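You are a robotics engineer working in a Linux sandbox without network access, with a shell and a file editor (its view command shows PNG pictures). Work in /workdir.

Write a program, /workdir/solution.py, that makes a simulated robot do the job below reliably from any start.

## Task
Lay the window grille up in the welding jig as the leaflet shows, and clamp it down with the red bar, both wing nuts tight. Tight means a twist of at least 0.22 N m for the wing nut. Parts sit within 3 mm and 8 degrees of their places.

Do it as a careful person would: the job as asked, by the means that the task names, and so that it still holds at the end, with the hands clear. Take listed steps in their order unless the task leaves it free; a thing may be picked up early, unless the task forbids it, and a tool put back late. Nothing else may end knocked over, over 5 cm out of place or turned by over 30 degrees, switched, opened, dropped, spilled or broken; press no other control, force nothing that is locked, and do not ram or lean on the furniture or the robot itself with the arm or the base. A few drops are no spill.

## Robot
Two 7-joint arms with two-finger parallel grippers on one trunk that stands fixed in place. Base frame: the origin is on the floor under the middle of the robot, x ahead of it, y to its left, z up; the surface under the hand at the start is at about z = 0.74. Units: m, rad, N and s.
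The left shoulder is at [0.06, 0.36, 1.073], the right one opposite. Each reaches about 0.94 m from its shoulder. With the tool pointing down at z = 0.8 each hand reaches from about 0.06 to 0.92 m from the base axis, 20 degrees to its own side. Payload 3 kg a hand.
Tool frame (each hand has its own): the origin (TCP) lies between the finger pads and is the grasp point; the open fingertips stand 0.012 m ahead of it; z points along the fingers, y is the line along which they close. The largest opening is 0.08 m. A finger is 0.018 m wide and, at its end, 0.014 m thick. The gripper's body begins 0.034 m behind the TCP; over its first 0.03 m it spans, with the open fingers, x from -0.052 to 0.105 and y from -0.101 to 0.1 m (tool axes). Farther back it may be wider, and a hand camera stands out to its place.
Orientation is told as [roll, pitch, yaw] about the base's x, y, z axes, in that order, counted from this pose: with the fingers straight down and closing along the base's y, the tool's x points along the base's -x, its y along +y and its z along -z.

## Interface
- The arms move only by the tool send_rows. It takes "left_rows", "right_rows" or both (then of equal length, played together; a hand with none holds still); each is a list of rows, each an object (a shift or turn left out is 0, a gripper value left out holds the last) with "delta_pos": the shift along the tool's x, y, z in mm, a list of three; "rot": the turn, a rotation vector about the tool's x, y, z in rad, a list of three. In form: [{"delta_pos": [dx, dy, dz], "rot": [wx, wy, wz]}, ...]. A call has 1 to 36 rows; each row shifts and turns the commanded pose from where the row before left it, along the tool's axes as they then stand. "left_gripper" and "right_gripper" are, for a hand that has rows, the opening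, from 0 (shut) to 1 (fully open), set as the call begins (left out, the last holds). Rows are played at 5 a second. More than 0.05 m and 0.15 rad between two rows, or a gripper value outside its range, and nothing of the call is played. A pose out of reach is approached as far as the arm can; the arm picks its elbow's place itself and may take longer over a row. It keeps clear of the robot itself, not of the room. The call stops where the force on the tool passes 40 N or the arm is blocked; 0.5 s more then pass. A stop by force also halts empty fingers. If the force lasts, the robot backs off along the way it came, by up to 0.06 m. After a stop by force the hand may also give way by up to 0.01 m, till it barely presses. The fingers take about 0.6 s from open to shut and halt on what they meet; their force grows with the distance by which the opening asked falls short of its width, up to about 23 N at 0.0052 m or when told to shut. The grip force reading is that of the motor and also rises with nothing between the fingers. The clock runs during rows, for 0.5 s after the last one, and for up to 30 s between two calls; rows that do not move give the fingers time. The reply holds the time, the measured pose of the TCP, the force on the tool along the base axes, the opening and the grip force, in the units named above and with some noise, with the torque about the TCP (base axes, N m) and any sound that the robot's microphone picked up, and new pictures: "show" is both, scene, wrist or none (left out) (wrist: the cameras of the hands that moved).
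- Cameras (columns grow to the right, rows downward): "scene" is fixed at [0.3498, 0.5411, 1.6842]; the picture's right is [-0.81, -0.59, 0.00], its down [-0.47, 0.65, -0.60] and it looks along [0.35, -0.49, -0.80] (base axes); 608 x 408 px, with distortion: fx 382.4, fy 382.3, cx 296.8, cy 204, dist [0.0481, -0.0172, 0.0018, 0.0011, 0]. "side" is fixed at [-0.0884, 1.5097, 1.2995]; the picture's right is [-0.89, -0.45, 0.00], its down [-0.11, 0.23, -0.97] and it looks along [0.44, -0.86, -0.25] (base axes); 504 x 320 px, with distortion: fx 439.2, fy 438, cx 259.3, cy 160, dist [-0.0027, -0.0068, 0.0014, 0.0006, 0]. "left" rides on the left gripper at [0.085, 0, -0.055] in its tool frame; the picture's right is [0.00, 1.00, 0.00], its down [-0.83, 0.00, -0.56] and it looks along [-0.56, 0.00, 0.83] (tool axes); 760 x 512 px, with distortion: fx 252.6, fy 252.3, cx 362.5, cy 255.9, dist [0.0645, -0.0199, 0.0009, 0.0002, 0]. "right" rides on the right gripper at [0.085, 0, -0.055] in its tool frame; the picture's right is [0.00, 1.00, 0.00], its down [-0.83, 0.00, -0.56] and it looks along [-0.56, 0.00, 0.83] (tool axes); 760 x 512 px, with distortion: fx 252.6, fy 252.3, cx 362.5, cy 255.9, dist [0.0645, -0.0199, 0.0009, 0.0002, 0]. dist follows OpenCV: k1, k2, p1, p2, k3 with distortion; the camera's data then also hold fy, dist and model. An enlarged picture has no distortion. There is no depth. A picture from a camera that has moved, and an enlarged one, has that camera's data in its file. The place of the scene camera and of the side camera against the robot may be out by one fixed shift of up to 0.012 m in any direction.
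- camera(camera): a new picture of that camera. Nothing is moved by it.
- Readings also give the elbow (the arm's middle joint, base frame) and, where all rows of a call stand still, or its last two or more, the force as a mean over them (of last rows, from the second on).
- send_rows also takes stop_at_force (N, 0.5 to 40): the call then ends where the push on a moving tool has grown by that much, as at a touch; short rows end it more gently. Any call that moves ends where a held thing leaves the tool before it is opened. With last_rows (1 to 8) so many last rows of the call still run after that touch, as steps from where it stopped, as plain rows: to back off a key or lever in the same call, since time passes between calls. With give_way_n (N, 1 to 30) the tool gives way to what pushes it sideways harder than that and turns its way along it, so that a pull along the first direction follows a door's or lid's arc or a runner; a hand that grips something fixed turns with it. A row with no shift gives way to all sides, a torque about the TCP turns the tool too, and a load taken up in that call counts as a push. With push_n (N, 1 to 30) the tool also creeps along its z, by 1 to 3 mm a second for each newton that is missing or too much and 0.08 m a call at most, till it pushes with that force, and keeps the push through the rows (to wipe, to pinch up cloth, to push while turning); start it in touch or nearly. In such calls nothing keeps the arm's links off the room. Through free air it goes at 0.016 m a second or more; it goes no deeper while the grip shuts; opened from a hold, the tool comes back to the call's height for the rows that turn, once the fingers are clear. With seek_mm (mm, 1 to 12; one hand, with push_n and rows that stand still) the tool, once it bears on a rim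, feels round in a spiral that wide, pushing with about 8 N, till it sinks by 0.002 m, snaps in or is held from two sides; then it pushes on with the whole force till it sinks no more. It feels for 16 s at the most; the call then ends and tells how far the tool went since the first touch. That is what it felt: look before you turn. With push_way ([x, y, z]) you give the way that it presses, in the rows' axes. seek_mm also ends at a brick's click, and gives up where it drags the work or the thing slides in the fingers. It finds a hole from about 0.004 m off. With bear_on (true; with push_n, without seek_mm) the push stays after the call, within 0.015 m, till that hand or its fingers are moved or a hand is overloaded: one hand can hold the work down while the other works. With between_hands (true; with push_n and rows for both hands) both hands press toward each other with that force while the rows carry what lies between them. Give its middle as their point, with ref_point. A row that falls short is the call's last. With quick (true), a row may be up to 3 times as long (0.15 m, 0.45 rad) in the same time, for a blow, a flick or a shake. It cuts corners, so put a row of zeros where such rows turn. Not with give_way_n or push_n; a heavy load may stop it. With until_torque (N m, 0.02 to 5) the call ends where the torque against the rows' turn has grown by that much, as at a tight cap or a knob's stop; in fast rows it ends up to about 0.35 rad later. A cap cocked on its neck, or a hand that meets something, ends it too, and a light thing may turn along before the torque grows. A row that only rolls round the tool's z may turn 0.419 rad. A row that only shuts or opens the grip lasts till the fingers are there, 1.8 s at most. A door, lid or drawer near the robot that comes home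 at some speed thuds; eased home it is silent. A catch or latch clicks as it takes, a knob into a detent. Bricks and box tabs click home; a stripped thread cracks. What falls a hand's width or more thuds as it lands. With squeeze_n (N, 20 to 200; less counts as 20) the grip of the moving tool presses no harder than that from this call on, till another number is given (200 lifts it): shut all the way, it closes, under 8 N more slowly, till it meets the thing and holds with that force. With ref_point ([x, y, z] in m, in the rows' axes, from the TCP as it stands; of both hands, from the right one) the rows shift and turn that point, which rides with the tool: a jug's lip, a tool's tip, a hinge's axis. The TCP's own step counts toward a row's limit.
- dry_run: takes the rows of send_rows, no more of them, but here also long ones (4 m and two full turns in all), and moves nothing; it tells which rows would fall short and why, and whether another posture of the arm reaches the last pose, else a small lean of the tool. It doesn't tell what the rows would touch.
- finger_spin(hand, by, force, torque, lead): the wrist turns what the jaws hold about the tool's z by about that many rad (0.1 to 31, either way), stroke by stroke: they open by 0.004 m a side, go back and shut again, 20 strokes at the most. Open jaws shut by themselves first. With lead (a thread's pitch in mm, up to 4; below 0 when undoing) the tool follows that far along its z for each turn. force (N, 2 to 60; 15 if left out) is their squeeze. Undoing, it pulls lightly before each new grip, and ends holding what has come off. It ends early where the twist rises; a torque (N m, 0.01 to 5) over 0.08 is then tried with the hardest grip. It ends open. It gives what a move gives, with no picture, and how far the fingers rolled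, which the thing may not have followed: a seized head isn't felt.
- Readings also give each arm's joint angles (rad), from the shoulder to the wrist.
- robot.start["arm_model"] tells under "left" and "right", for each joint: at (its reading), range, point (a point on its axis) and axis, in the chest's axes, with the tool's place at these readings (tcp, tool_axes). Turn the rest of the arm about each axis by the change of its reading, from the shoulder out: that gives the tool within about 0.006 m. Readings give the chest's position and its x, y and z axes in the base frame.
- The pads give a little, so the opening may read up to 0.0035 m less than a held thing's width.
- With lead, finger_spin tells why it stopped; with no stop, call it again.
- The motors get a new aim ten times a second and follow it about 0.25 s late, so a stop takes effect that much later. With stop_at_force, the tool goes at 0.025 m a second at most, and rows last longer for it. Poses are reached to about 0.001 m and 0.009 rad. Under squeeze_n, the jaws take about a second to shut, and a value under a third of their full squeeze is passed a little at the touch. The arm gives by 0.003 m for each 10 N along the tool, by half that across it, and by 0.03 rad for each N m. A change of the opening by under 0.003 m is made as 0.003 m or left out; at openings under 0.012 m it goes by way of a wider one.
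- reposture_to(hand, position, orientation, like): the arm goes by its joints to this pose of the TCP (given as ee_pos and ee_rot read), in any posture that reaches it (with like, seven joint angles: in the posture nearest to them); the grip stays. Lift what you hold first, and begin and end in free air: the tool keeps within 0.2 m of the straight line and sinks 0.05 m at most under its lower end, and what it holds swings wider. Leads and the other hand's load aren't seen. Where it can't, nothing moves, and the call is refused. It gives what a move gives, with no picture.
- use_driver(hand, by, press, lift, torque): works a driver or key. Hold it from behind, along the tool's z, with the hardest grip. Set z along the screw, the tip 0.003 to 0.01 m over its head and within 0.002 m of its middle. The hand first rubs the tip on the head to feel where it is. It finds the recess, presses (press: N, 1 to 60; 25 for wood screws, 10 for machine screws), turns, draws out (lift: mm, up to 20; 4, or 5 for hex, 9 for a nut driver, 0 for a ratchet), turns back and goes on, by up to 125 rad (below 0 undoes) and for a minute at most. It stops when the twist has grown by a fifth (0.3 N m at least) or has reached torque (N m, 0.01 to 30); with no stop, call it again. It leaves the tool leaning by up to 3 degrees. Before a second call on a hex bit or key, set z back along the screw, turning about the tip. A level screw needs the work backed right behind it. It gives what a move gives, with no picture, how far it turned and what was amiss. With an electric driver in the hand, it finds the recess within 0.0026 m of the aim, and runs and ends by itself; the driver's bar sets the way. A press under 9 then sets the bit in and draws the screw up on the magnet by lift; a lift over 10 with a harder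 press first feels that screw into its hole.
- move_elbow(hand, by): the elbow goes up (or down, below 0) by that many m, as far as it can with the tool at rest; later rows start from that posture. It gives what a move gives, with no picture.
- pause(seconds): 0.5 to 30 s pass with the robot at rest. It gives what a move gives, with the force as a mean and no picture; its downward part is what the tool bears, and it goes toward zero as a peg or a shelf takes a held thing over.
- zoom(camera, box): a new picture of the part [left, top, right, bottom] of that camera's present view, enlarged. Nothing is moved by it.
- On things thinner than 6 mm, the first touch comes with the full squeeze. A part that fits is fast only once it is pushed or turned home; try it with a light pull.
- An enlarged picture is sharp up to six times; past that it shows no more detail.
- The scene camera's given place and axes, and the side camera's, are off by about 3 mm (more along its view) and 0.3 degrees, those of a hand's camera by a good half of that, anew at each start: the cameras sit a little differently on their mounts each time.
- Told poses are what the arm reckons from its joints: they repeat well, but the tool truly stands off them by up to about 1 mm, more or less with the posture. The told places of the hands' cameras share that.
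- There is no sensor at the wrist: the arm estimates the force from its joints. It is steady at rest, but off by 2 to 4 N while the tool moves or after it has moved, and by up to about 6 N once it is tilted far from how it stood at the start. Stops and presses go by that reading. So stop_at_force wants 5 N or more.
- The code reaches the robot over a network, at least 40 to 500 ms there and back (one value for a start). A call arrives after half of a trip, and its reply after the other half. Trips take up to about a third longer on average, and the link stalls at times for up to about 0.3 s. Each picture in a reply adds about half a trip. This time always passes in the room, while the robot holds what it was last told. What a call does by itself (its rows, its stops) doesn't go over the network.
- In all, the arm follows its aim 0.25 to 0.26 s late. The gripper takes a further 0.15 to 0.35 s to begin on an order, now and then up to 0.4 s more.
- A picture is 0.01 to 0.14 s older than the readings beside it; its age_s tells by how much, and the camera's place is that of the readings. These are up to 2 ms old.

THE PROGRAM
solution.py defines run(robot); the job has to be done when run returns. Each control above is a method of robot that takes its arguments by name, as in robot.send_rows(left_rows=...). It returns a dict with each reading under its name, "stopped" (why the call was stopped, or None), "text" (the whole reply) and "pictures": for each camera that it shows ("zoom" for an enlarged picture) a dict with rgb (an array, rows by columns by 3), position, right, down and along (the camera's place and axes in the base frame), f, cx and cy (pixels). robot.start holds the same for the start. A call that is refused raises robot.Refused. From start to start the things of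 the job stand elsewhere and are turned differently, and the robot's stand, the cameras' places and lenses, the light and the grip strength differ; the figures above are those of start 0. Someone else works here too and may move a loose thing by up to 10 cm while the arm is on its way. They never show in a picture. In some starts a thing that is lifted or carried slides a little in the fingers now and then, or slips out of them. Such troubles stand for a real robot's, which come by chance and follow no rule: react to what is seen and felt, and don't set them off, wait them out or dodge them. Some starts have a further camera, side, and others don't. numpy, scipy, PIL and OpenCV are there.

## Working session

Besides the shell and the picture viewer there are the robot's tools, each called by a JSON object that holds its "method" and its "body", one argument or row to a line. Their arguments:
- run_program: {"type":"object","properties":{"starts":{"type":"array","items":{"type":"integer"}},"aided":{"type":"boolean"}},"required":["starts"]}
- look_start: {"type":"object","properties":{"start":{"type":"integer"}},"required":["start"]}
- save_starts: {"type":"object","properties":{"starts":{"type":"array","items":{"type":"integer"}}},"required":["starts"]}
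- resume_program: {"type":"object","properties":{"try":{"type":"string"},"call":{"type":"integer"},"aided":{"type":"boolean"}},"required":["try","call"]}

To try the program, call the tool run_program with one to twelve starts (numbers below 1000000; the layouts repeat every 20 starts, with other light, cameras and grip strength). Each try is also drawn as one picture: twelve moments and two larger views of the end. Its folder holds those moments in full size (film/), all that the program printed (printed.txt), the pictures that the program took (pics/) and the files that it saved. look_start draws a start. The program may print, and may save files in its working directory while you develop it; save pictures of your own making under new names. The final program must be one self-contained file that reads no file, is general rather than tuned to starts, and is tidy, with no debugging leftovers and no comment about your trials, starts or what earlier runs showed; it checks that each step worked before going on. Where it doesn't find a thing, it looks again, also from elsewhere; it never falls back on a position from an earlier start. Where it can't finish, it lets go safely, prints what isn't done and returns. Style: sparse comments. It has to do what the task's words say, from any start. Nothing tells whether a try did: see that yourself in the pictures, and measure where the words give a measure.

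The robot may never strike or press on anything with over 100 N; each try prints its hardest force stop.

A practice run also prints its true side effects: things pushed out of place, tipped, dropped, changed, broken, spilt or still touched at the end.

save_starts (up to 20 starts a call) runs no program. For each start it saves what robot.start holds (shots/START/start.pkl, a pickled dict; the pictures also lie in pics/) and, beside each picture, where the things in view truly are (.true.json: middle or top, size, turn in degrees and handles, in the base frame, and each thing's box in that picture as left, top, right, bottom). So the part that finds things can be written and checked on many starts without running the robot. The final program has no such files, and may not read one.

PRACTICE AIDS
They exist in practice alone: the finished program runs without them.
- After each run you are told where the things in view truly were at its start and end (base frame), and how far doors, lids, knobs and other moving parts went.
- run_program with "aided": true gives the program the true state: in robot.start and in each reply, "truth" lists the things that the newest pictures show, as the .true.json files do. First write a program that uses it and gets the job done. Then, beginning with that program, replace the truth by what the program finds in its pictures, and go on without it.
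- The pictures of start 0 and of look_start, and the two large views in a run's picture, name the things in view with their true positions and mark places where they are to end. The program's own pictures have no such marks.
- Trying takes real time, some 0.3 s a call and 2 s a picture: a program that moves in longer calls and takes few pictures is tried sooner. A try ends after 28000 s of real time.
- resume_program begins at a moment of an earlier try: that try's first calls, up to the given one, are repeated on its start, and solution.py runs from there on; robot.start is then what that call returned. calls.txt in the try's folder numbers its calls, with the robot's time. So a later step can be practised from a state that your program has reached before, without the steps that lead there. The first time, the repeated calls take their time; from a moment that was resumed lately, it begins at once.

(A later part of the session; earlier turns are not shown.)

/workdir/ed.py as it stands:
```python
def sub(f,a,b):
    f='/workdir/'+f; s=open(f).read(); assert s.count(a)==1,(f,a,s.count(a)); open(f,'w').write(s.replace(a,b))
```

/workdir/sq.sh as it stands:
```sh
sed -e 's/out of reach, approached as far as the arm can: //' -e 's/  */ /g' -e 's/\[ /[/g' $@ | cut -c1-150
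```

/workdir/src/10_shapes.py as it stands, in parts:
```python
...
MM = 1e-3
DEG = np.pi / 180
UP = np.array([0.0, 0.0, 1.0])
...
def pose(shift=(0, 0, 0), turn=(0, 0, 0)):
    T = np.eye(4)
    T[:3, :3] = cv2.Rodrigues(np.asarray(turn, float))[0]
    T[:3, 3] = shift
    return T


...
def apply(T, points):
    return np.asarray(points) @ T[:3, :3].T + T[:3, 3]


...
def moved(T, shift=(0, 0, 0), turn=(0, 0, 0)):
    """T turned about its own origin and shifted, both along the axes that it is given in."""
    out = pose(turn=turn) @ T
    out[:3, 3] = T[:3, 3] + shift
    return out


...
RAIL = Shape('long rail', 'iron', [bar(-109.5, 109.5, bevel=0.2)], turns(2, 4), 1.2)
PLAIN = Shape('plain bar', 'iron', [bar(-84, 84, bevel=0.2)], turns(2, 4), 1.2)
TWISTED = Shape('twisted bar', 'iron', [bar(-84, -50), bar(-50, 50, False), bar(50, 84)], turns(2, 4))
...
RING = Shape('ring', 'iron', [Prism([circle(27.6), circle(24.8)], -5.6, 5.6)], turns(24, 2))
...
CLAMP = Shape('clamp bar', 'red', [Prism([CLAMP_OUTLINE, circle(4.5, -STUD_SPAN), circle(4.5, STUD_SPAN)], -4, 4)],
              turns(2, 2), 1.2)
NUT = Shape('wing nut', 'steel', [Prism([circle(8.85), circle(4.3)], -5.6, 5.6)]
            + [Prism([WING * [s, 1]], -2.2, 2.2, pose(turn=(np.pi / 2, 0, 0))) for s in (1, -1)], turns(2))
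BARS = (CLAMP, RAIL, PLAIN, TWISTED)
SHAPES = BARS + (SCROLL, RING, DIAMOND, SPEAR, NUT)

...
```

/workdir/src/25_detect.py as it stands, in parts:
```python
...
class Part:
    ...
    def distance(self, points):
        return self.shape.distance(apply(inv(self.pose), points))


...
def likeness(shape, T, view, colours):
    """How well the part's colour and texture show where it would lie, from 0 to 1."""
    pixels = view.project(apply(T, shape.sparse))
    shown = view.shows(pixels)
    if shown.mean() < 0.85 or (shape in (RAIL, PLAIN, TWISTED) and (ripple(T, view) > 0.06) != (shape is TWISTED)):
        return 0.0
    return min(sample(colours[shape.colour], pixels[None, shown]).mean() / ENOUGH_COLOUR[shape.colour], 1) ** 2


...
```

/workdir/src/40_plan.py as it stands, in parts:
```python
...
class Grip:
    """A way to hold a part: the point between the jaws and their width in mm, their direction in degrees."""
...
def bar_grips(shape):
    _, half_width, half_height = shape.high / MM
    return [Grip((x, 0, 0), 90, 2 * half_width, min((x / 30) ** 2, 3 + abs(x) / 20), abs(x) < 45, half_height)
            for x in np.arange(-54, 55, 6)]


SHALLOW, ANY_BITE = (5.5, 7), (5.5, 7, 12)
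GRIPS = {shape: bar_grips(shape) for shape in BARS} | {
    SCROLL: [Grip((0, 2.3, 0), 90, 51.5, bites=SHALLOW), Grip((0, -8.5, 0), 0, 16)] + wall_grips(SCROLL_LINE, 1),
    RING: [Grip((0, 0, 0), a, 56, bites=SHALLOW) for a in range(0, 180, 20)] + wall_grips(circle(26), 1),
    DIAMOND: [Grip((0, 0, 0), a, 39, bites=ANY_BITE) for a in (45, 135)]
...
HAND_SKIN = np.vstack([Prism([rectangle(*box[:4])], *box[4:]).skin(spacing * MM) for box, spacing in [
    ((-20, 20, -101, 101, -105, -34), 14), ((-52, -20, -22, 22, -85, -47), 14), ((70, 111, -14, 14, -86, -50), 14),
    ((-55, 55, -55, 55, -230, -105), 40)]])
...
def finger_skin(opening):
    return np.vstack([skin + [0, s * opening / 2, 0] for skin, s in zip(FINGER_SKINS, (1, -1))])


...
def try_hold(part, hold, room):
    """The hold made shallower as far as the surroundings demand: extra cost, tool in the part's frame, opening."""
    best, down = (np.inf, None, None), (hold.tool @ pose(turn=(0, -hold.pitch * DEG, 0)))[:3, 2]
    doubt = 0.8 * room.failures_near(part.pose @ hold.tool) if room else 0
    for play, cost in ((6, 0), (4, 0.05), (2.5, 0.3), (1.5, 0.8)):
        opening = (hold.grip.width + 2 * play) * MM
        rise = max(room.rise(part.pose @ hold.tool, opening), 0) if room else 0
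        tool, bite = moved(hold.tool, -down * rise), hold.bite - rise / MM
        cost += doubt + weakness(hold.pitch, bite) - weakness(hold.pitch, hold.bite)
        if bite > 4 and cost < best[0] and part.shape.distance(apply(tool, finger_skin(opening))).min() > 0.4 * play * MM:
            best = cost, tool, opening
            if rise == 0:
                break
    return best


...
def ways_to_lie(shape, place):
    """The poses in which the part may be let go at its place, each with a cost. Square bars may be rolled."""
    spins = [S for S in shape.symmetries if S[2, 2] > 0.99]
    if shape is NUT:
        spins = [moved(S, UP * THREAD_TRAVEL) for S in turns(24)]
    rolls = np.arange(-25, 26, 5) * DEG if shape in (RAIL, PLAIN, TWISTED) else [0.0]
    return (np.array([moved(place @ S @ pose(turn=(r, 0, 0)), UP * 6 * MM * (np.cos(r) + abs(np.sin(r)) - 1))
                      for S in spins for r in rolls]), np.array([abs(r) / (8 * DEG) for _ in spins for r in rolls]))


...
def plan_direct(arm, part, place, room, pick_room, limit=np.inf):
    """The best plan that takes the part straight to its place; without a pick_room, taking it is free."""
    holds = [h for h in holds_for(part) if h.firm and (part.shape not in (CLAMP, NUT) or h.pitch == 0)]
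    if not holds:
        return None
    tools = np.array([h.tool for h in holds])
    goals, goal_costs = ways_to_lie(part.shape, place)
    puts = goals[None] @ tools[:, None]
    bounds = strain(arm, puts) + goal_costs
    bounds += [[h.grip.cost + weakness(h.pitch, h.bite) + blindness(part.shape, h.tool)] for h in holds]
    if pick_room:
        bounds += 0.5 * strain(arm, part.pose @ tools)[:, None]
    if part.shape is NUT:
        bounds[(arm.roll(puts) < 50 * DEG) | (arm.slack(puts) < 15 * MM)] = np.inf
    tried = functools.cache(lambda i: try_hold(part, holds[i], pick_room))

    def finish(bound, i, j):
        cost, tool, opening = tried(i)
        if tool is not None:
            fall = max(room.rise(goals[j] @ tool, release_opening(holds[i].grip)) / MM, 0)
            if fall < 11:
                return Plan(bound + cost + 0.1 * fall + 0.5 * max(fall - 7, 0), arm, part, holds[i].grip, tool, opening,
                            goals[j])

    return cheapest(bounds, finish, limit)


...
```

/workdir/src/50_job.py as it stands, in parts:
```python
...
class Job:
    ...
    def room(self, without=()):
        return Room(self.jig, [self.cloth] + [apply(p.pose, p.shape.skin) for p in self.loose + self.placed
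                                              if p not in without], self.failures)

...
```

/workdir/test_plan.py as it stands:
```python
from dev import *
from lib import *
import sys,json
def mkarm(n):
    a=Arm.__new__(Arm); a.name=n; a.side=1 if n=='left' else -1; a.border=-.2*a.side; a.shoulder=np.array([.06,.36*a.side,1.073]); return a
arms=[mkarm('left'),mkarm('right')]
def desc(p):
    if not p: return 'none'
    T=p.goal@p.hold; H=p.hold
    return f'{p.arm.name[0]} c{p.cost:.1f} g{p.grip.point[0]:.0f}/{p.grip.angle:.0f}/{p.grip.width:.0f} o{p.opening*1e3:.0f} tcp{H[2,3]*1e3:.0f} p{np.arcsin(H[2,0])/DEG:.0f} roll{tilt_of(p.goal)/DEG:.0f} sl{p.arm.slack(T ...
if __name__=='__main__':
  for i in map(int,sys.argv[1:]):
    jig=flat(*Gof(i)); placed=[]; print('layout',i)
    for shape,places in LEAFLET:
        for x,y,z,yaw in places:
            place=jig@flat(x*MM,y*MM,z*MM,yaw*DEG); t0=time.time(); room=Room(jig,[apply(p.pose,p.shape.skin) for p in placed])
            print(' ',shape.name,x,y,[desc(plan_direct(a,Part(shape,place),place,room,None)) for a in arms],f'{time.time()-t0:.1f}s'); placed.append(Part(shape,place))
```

View /workdir/v/a.png

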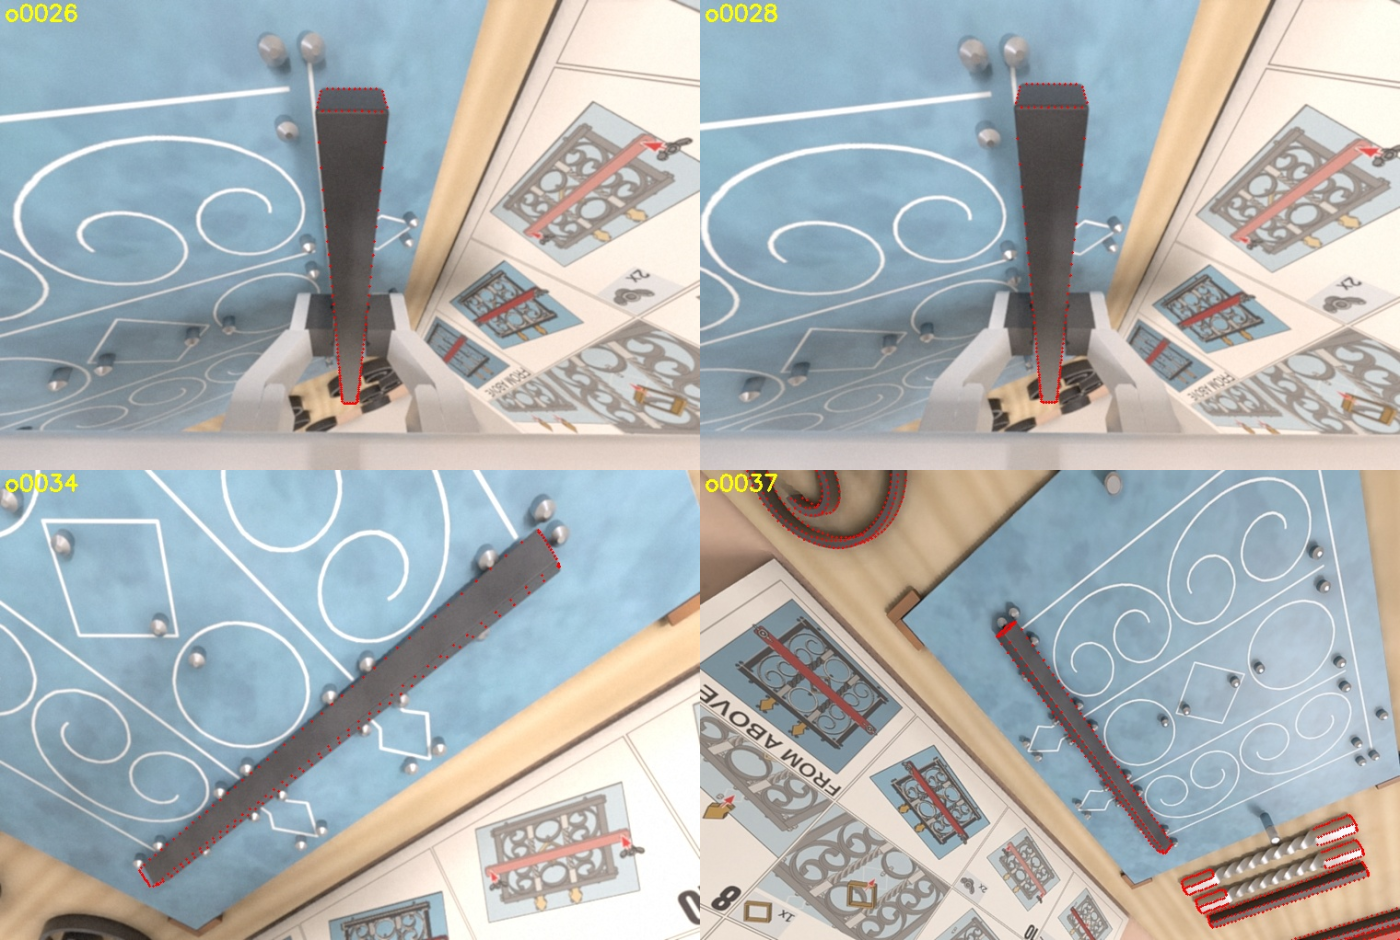

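```bash
cd /workdir && for r in 47 53 56; do echo "--- $r"; awk '/== .* ring/{p=1} /== .* diamond/{p=0} p' runs/026_start$r/log.txt | grep -v "track\|again 0\|grip" | ./sq.sh; done
```

```text
--- 47
#242 == 10 ring cpu59
 #242 pick r c1.3 at[723. -319.5 754. ] t0 g0/120/56 o68 tcp12 p0 roll0 sl21 to [763.3 -23.7]
 #257 lower True [0. 0.1 0.7][-0.1 -0.1 -0. ] F[-0.2 1.2 -3.3] w54.1 partz 14.2
 #261 inspect inf 0.82 [-1.4 -1.6 7.5][-13.2 0.4 -0.3] true [0.763, -0.025, 0.768] y-56.0 t13
the ring does not sit in its place; trying again
 #261 pick l c1.3 at[761.9 -25.3 768.2] t13 g0/160/56 o68 tcp13 p-5 roll0 sl16 to [763.3 -23.7]
 #276 lower True [0.5 -0.3 0.8][0.2 0.2 0.1] F[0.4 -0.9 0.1] w53.9 partz 11.8
 #280 inspect inf 0.92 [-1.5 0.7 6. ][12.3 0.1 0.1] true [0.762, -0.024, 0.768] y-2.0 t13
the ring does not sit in its place; trying again
 #280 pick r c1.2 at[761.8 -23. 766.6] t12 g0/20/56 o68 tcp12 p-0 roll0 sl21 to [763.3 -23.7]
 #293 ! ['stopped in row 8 (right hand): touch']
 #295 lower True [0. -0. -0.][0.3 0. -0.2] F[0.3 -0.6 -2.1] w54.8 partz 11.8
 #299 inspect 0.4 0.92 [-0. -0.4 -0. ][-0. 0. -0.2] true [0.764, -0.025, 0.762] y-34.0 t0
#299 == 11 ring cpu68
 #299 pick r c1.3 at[723.2 -405.7 754.1] t0 g0/120/56 o68 tcp12 p0 roll0 sl120 to [650.7 -23.9]
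 #313 lower True [0.4 -0.2 0.7][-0.1 0.1 -0. ] F[-0.5 -0.3 -2.2] w54.3 partz 12.9
 #317 inspect 0.4 0.86 [0. -0.4 -0. ][-0. -0. 0.1] true [0.651, -0.025, 0.762] y-53.0 t0
--- 53
#205 == 10 ring cpu49
 #205 pick r c1.3 at[710.4 -332.2 754. ] t0 g0/120/56 o68 tcp12 p0 roll0 sl22 to [763.5 -25.9]
 #219 lower True [0.1 -0.4 0.6][0. 0. -0.3] F[-2.8 -0.9 0.4] w54.2 partz 12.9
 #223 inspect 0.9 0.95 [0.4 0.8 0. ][0. -0. -0.] true [0.764, -0.024, 0.762] y118.0 t0
#223 == 11 ring cpu52
 #223 pick r c1.3 at[757.7 -462.4 750.7] t16 g0/140/56 o68 tcp12 p-0 roll0 sl121 to [650.9 -25.8]
 #225 pick r c1.3 at[757. -462.1 752.6] t18 g0/160/56 o68 tcp12 p-0 roll0 sl121 to [650.9 -25.8]
 #239 lower True [-0. 0.2 -0. ][-0.1 0.1 -0.2] F[-0.1 -0.2 1.8] w55.2 partz 12.5
 #243 inspect 0.6 0.86 [0.4 -0.4 -0. ][0. -0. -2.1] true [0.651, -0.025, 0.762] y82.0 t0
--- 56
#215 == 10 ring cpu45
 #215 pick r c1.9 at[771.1 -357.5 753.5] t0 g0/100/56 o68 tcp14 p-20 roll0 sl15 to [811.1 24.3]
 #217 reposture [0.1 0.4 0.3 1.9 0. 0.6 -0.5]
 #226 register 0.81 n377 [1.4 0.8 -0.5][-0. 0. 0.4]
 #232 lower True [-0.2 0. 0.2][0.1 0. 0.3] F[1. -0.3 1.8] w54.7 partz 13.3
 #236 register 0.74 n423 [-1.2 -0.8 0.9][0. 0. -0.1]
 #236 inspect 0.5 0.82 [-0.5 -0.1 -0. ][-0. 0. 1.6] true [0.813, 0.025, 0.762] y-75.0 t0
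#236 == 11 ring cpu48
 #236 pick r c1.3 at[771.1 -271.4 753.6] t0 g0/120/56 o68 tcp12 p-0 roll0 sl56 to [698.5 24.2]
 #244 register 0.68 n672 [0.8 0.7 -1.1][-0. -0. -0.3]
 #250 lower True [0.3 -0.7 1.6][-0.2 -0.1 0.1] F[1.5 0.7 3.3] w53.8 partz 14.5
 #254 inspect inf 0.90 [-0.5 -1.2 6. ][-12.7 -0.1 0. ] true [0.7, 0.024, 0.768] y-58.0 t13
the ring does not sit in its place; trying again
 #254 pick l c1.2 at[698. 23. 766.1] t13 g0/20/56 o68 tcp12 p-0 roll0 sl79 to [698.5 24.2]
 #269 lower True [0.3 -0.1 -0. ][0.4 0.2 -0.2] F[-0.7 0. -1.1] w53.5 partz 11.5
 #273 inspect 0.8 0.86 [0.4 0.7 -0. ][-0. -0. 2.] true [0.701, 0.025, 0.762] y-55.0 t0
```

```bash
cd /workdir && for r in 47 53; do echo "--- $r"; awk '/== .* diamond/{p=1} /== .* clamp/{p=0} p' runs/026_start$r/log.txt | grep -v "track\|again 0\|grip" | ./sq.sh; done;  awk '/== .* wing/{p=1} p' runs/026_start47/log.txt | ./sq.sh
```

```text
--- 47
#317 == 12 diamond cpu70
 #317 pick r c1.3 at[608.9 -233.7 754.3] t0 g0/135/39 o51 tcp12 p-0 roll0 sl71 to [707. -23.8]
 #331 lower True [-0.1 -0.1 -0.1][-0.1 -0.1 0.3] F[-0.4 -1.6 -2.6] w38.1 partz 12.3
 #335 inspect 0.7 0.92 [-0.1 -0.3 0. ][0. -0. 0.8] true [0.707, -0.025, 0.762] y-89.0 t0
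#335 == 13 spear tip cpu72
 #335 pick r c1.1 at[601.3 -404.6 754.2] t0 g0/90/24 o36 tcp9 p-15 roll0 sl23 to [824.1 -58.1]
 #347 lower True [0.1 0.1 0.2][-0.2 -0.1 0.1] F[-0.7 -0.2 -0.5] w23.1 partz 6.2
 #351 inspect 0.2 0.84 [0.2 0.1 -0. ][0. 0. 0.1] true [0.825, -0.059, 0.762] y-90.0 t0
#351 == 14 spear tip cpu73
 #351 pick r c1.7 at[447.1 -253.3 744.6] t0 g0/90/24 o36 tcp9 p25 roll0 sl16 to [824. 10.9]
 #359 register 0.84 n240 [1.4 0.8 -0.5][0. -0. -0.2]
 #363 ! ['stopped in row 10 (right hand): touch']
 #365 lower True [-0.4 0.1 0.3][-0. 0.1 -0. ] F[0.7 -0.1 -1.8] w23.1 partz 6.3
 #369 register 0.82 n204 [-1. 0.7 -1.7][0. 0. -0.1]
 #369 inspect 0.5 0.84 [0.4 0.1 0. ][0. -0. 0.2] true [0.824, 0.01, 0.762] y-90.0 t0
 #371 review 15
--- 53
#243 == 12 diamond cpu56
 #243 pick r c1.3 at[467.4 -149.6 744.3] t0 g0/135/39 o51 tcp12 p0 roll0 sl72 to [707.2 -25.8]
 #257 lower True [0.5 -0.1 0.1][-0.1 0.1 -0.3] F[-0.1 -1.2 0.8] w38.4 partz 12.5
 #261 inspect 0.5 0.91 [0.3 -0.2 0. ][0. -0. -0.3] true [0.707, -0.025, 0.762] y-90.0 t0
#261 == 13 spear tip cpu58
 #261 pick r c1.2 at[606.3 -355.6 754.8] t0 g0/90/24 o36 tcp9 p15 roll0 sl23 to [824.1 -60.4]
 #273 lower True [0.3 0.1 1. ][-0.2 -0.1 0.1] F[-0.4 -1. 0.5] w23.2 partz 7.0
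 #277 inspect 0.7 0.85 [0.7 -0. 0. ][0. -0. -0.1] true [0.825, -0.059, 0.762] y-90.0 t0
#277 == 14 spear tip cpu59
 #277 pick r c1.7 at[550.9 -305.3 749.4] t27 g0/121/21 o33 tcp13 p-25 roll0 sl23 to [824.2 8.6]
 #295 lower False [1. -0.6 3. ][0.1 -0.2 0.2] F[0.2 -1.3 11.2] w20.4 partz 13.5
 #299 inspect inf 0.94 [-1. -1.5 6. ][-0.1 18.2 -0.6] true [0.823, 0.008, 0.768] y-91.0 t18
the spear tip does not sit in its place; trying again
 #299 pick l c2.5 at[823.2 7.1 766.9] t18 g0/59/21 o33 tcp13 p35 roll0 sl45 to [824.2 8.6]
 #316 lower True [0.5 0.9 0.8][0.3 0.2 -0. ] F[-3.6 5. 1.4] w19.6 partz 6.9
 #320 inspect 0.6 0.84 [0.4 -0.4 -0. ][-0. 0. 0.2] true [0.825, 0.009, 0.762] y-90.0 t0
 #323 review 15
#414 == 16 wing nut cpu84
 #414 pick r c0.0 at[582.1 -320.8 753.9] t0 g0/0/40 o52 tcp13 p-0 roll0 sl124 to [707.2 -153.9]
 #417 again 0.95 [1. -0.4 0.7][-0. 0. -0.2] 
 #420 grip 39.1
 #423 track 0.96 [-0.1 0.2 0.1][0.1 0.2 0.1]
 #425 track 0.95 [-0. 0. -0.][0.1 -0. -0.1]
 #427 ! ['stopped in row 8 (right hand): touch']
 #427 lower True [0. 0.4 0.9][0.1 0.3 0.2] F[-0.2 -0.5 -0.7] w39.1 partz 33.4
 #432 track 0.96 [0.1 -0. -1.6][0. 0. -43.2]
#432 == 17 wing nut cpu86
 #432 pick r c0.3 at[532.4 -240.7 743.8] t0 g0/0/40 o52 tcp18 p-0 roll0 sl238 to [489.5 -4.1]
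 #434 again 0.95 [0.8 0.4 0.8][-0. 0. -0.2] 
 #437 grip 39.1
 #444 observe wi89
 #444 pick l c0.0 at[489.4 -3.9 744.3] t0 g0/0/40 o52 tcp13 p0 roll0 sl109 to [706.8 106.3]
 #447 again 0.92 [-0.3 0.2 0.2][0. 0. 0.1] 
 #450 grip 39.1
 #453 track 0.99 [-0.3 0.1 0.2][0. -0.1 0. ]
 #455 track 0.99 [-0. -0. 0.][-0. -0. 0.]
 #457 ! ['stopped in row 9 (left hand): touch']
 #457 lower True [-0.5 -0.9 0.8][-0.1 -0.2 -0. ] F[-0.4 3.3 1.2] w39.1 partz 33.3
 #462 track 0.97 [-0.1 -0. -1.5][-0. -0. 0.5]
#462 == tighten
 #464 track 0.94 [-0.9 1. -0.3][-0. 0. -0.1]
 #467 grip 17.8
 stroke [-0.27, -0.03, 0.1] [-0.6 2.7 0.8] 0.0178 208.2493314427019
 #471 track 0.88 [0.1 -0.9 -1.9][-0. 0. -27.7]
 #474 grip 17.8
 #475 ! ['stopped in row 23 (left hand): the torque grew by the amount asked']
 stroke [-0.3, 0.15, 0.28] [1.4 3.4 -1.6] 0.0177 168.9041354297209
 #478 track 0.93 [1. -0.9 -1.3][0. -0. 17.6]
 #481 grip 17.8
 #482 ! ['stopped in row 7 (left hand): the torque grew by the amount asked']
 stroke [-0.38, 0.25, 0.19] [2.8 2.7 0.9] 0.0175 38.668707951726525
 #485 track 0.93 [-1. -0.1 -2.5][0. 0. 12.6]
 #488 grip 17.8
 #489 ! ['stopped in row 6 (left hand): the torque grew by the amount asked']
 stroke [-0.26, 0.1, 0.22] [-0.5 1.8 -0.4] 0.0178 36.41721582400798
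 #492 track 0.92 [-1. -0.1 -2.5][-0. 0. 11.9]
#492 == tighten
 #495 track 0.95 [0.1 -0. -1.6][0. 0. -43.2]
 #498 grip 17.8
 stroke [-0.1, 0.09, 0.0] [3.2 1.9 -2.7] 0.0168 216.32883338426214
 #502 track 0.94 [0.1 0.1 -2.7][-0. -0. -57.5]
 #505 grip 17.8
 #506 ! ['stopped in row 18 (right hand): the torque grew by the amount asked']
 stroke [-0.01, -0.02, 0.12] [1. -1. -2.6] 0.0178 130.25178313310664
 #509 track 0.92 [0. 0.2 -2.8][-0. 0. 28.5]
 #512 grip 17.8
 #513 ! ['stopped in row 6 (right hand): the torque grew by the amount asked']
 stroke [-0.14, -0.01, 0.07] [0. -1.4 0. ] 0.018 36.616822869611234
 #516 track 0.93 [0. 0.2 -2.9][-0. 0. 28.5]
#516 == tighten
 #519 track 0.95 [-0.9 1. -1.3][-0. 0. 11.9]
 #522 grip 17.8
 #523 ! ['stopped in row 6 (left hand): the torque grew by the amount asked']
 stroke [0.05, 0.01, 0.18] [-0.7 -1.7 1.2] 0.0178 35.80605860486834
 #526 track 0.92 [-1. -0.1 -2.4][0. 0. 11.8]
DONE 527 mishaps 3 elbow 0.220 cpu 93
```

```bash
cd /workdir
cat > e1.py <<'E'
from ed import sub
P='src/40_plan.py'
sub('src/10_shapes.py',"BARS = (CLAMP, RAIL, PLAIN, TWISTED)\n","SQUARE_BARS = (RAIL, PLAIN, TWISTED)\nBARS = (CLAMP,) + SQUARE_BARS\n")
sub('src/25_detect.py',"shape in (RAIL, PLAIN, TWISTED) and","shape in SQUARE_BARS and")
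sub('src/50_job.py',"if shape in (RAIL, PLAIN, TWISTED) else","if shape in SQUARE_BARS else")
sub(P,"""    rolls = np.arange(-25, 26, 5) * DEG if shape in (RAIL, PLAIN, TWISTED) else [0.0]
    return (np.array([moved(place @ S @ pose(turn=(r, 0, 0)), UP * 6 * MM * (np.cos(r) + abs(np.sin(r)) - 1))
                      for S in spins for r in rolls]), np.array([abs(r) / (8 * DEG) for _ in spins for r in rolls]))
""","""    rolls = np.arange(-25, 26, 2.5) * DEG if shape in SQUARE_BARS else np.zeros(1)
    bulges = 6 * MM * (np.cos(rolls) + np.abs(np.sin(rolls)) - 1)
    goals = [place @ S @ pose((0, -np.sign(r) * b, b), (r, 0, 0)) for S in spins for r, b in zip(rolls, bulges)]
    return np.array(goals), np.tile(np.abs(rolls) / (10 * DEG) + (rolls / (15 * DEG)) ** 2, len(spins))
""")
sub(P,"""GRIPS = {shape: bar_grips(shape) for shape in BARS} | {
""","""GRIPS = {shape: bar_grips(shape) for shape in BARS} | {
    RAIL: bar_grips(RAIL) + [Grip((x, 0, 0), 90, 12, 3) for x in (-62, 62)],
""")
sub(P,"""        if bite > 4 and cost < best[0] and part.shape.distance(apply(tool, finger_skin(opening))).min() > 0.4 * play * MM:
""","""        if bite > 4 and cost < best[0] and all(part.shape.distance(apply(tool, skin)).min() > clearance * MM for
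                                               skin, clearance in ((finger_skin(opening), 0.4 * play), (HAND_SKIN, 4))):
""")
sub(P,"""    if part.shape is NUT:
        bounds[(""","""    if part.shape is RING:
        bounds += 3 * (puts[..., :3, 1] @ room.into[0, :3]) ** 2
    if part.shape is NUT:
        bounds[(""")
E
python e1.py && export OMP_NUM_THREADS=1 OPENBLAS_NUM_THREADS=1 && sh build.sh && python test_plan.py 9 16 0 18 1| grep "layout\|rail\|ring"; for r in 026_start47 026_start53 026_start56 025_start44 025_start46 023_start35; do ls runs/$r/state*.pkl | tr '\n' ' '| sed 's/runs\/[0-9]*_start[0-9]*\///g'; echo; done
```

```text
layout 9
  long rail 90.5 0 ['l c7.7 g-30/90/12 o24 tcp7 p-15 roll18 sl2', 'r c5.8 g-24/90/12 o24 tcp7 p-15 roll13 sl7'] 0.6s
  long rail -90.5 0 ['l c1.4 g18/90/12 o24 tcp7 p10 roll0 sl71', 'r c1.4 g18/90/12 o24 tcp7 p10 roll0 sl98'] 0.1s
  ring 56.3 0 ['l c2.2 g0/0/56 o68 tcp15 p-25 roll0 sl17', 'r c1.7 g0/60/56 o68 tcp14 p-15 roll0 sl19'] 0.2s
  ring -56.3 0 ['l c1.3 g0/60/56 o68 tcp12 p0 roll0 sl53', 'r c1.3 g0/0/56 o68 tcp12 p0 roll0 sl77'] 0.4s
layout 16
  long rail 90.5 0 ['l c5.8 g24/90/12 o24 tcp7 p-15 roll13 sl6', 'r c7.7 g-30/90/12 o24 tcp7 p-15 roll18 sl3'] 0.1s
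  long rail -90.5 0 ['l c1.4 g18/90/12 o24 tcp7 p10 roll0 sl97', 'r c1.4 g-18/90/12 o24 tcp7 p10 roll0 sl72'] 0.1s
  ring 56.3 0 ['l c1.7 g0/0/56 o68 tcp14 p-15 roll0 sl19', 'r c2.2 g0/0/56 o68 tcp15 p-25 roll0 sl18'] 0.3s
  ring -56.3 0 ['l c1.3 g0/60/56 o68 tcp12 p0 roll0 sl77', 'r c1.3 g0/60/56 o68 tcp12 p0 roll0 sl53'] 0.4s
layout 0
  long rail 90.5 0 ['l c3.6 g-30/90/12 o24 tcp7 p-15 roll2 sl9', 'r c2.6 g-24/90/12 o24 tcp7 p-10 roll0 sl12'] 0.1s
  long rail -90.5 0 ['l c1.4 g-18/90/12 o24 tcp7 p10 roll0 sl112', 'r c1.4 g-18/90/12 o24 tcp7 p10 roll0 sl140'] 0.1s
  ring 56.3 0 ['l c1.4 g0/40/56 o68 tcp13 p-5 roll0 sl14', 'r c1.3 g0/60/56 o68 tcp12 p0 roll0 sl22'] 0.3s
  ring -56.3 0 ['l c1.3 g0/120/56 o68 tcp12 p0 roll0 sl95', 'r c1.3 g0/0/56 o68 tcp12 p0 roll0 sl121'] 0.4s
layout 18
  long rail 90.5 0 ['l c2.6 g24/90/12 o24 tcp7 p-10 roll0 sl12', 'r c3.6 g30/90/12 o24 tcp7 p-15 roll2 sl9'] 0.1s
  long rail -90.5 0 ['l c1.4 g-18/90/12 o24 tcp7 p10 roll0 sl139', 'r c1.4 g-18/90/12 o24 tcp7 p10 roll0 sl112'] 0.1s
  ring 56.3 0 ['l c1.3 g0/120/56 o68 tcp12 p0 roll0 sl21', 'r c1.4 g0/80/56 o68 tcp13 p-5 roll0 sl15'] 0.3s
  ring -56.3 0 ['l c1.3 g0/120/56 o68 tcp12 p0 roll0 sl120', 'r c1.3 g0/0/56 o68 tcp12 p0 roll0 sl95'] 0.4s
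layout 1
  long rail 90.5 0 ['l c1.4 g18/90/12 o24 tcp7 p10 roll0 sl48', 'r c2.4 g24/90/12 o24 tcp7 p-10 roll0 sl16'] 0.1s
  long rail -90.5 0 ['l c1.4 g-18/90/12 o24 tcp7 p10 roll0 sl207', 'r c1.4 g-18/90/12 o24 tcp7 p10 roll0 sl120'] 0.1s
  ring 56.3 0 ['l c1.3 g0/60/56 o68 tcp12 p0 roll0 sl87', 'r c1.3 g0/0/56 o68 tcp12 p0 roll0 sl16'] 0.4s
  ring -56.3 0 ['l c1.3 g0/120/56 o68 tcp12 p0 roll0 sl187', 'r c1.3 g0/60/56 o68 tcp12 p0 roll0 sl106'] 0.4s
state108.pkl state125.pkl state142.pkl state159.pkl state17.pkl state177.pkl state208.pkl state242.pkl state299.pkl state317.pkl state335.pkl state34.pkl state351.pkl state371.pkl state414.pkl state432.pkl state462.pkl state492.pkl state50.pkl state516.pkl state67.pkl 
state107.pkl state124.pkl state141.pkl state157.pkl state17.pkl state175.pkl state205.pkl state223.pkl state243.pkl state261.pkl state277.pkl state323.pkl state34.pkl state342.pkl state362.pkl state56.pkl state584.pkl state73.pkl state90.pkl 
state102.pkl state119.pkl state138.pkl state156.pkl state17.pkl state185.pkl state215.pkl state236.pkl state273.pkl state292.pkl state34.pkl state50.pkl state545.pkl state68.pkl state85.pkl 
state101.pkl state118.pkl state135.pkl state152.pkl state17.pkl state184.pkl state219.pkl state237.pkl state255.pkl state274.pkl state289.pkl state34.pkl state50.pkl state67.pkl state84.pkl 
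state106.pkl state129.pkl state148.pkl state166.pkl state17.pkl state197.pkl state231.pkl state298.pkl state34.pkl state50.pkl state68.pkl state87.pkl 
ls: cannot access 'runs/023_start35/state*.pkl': No such file or directory
```

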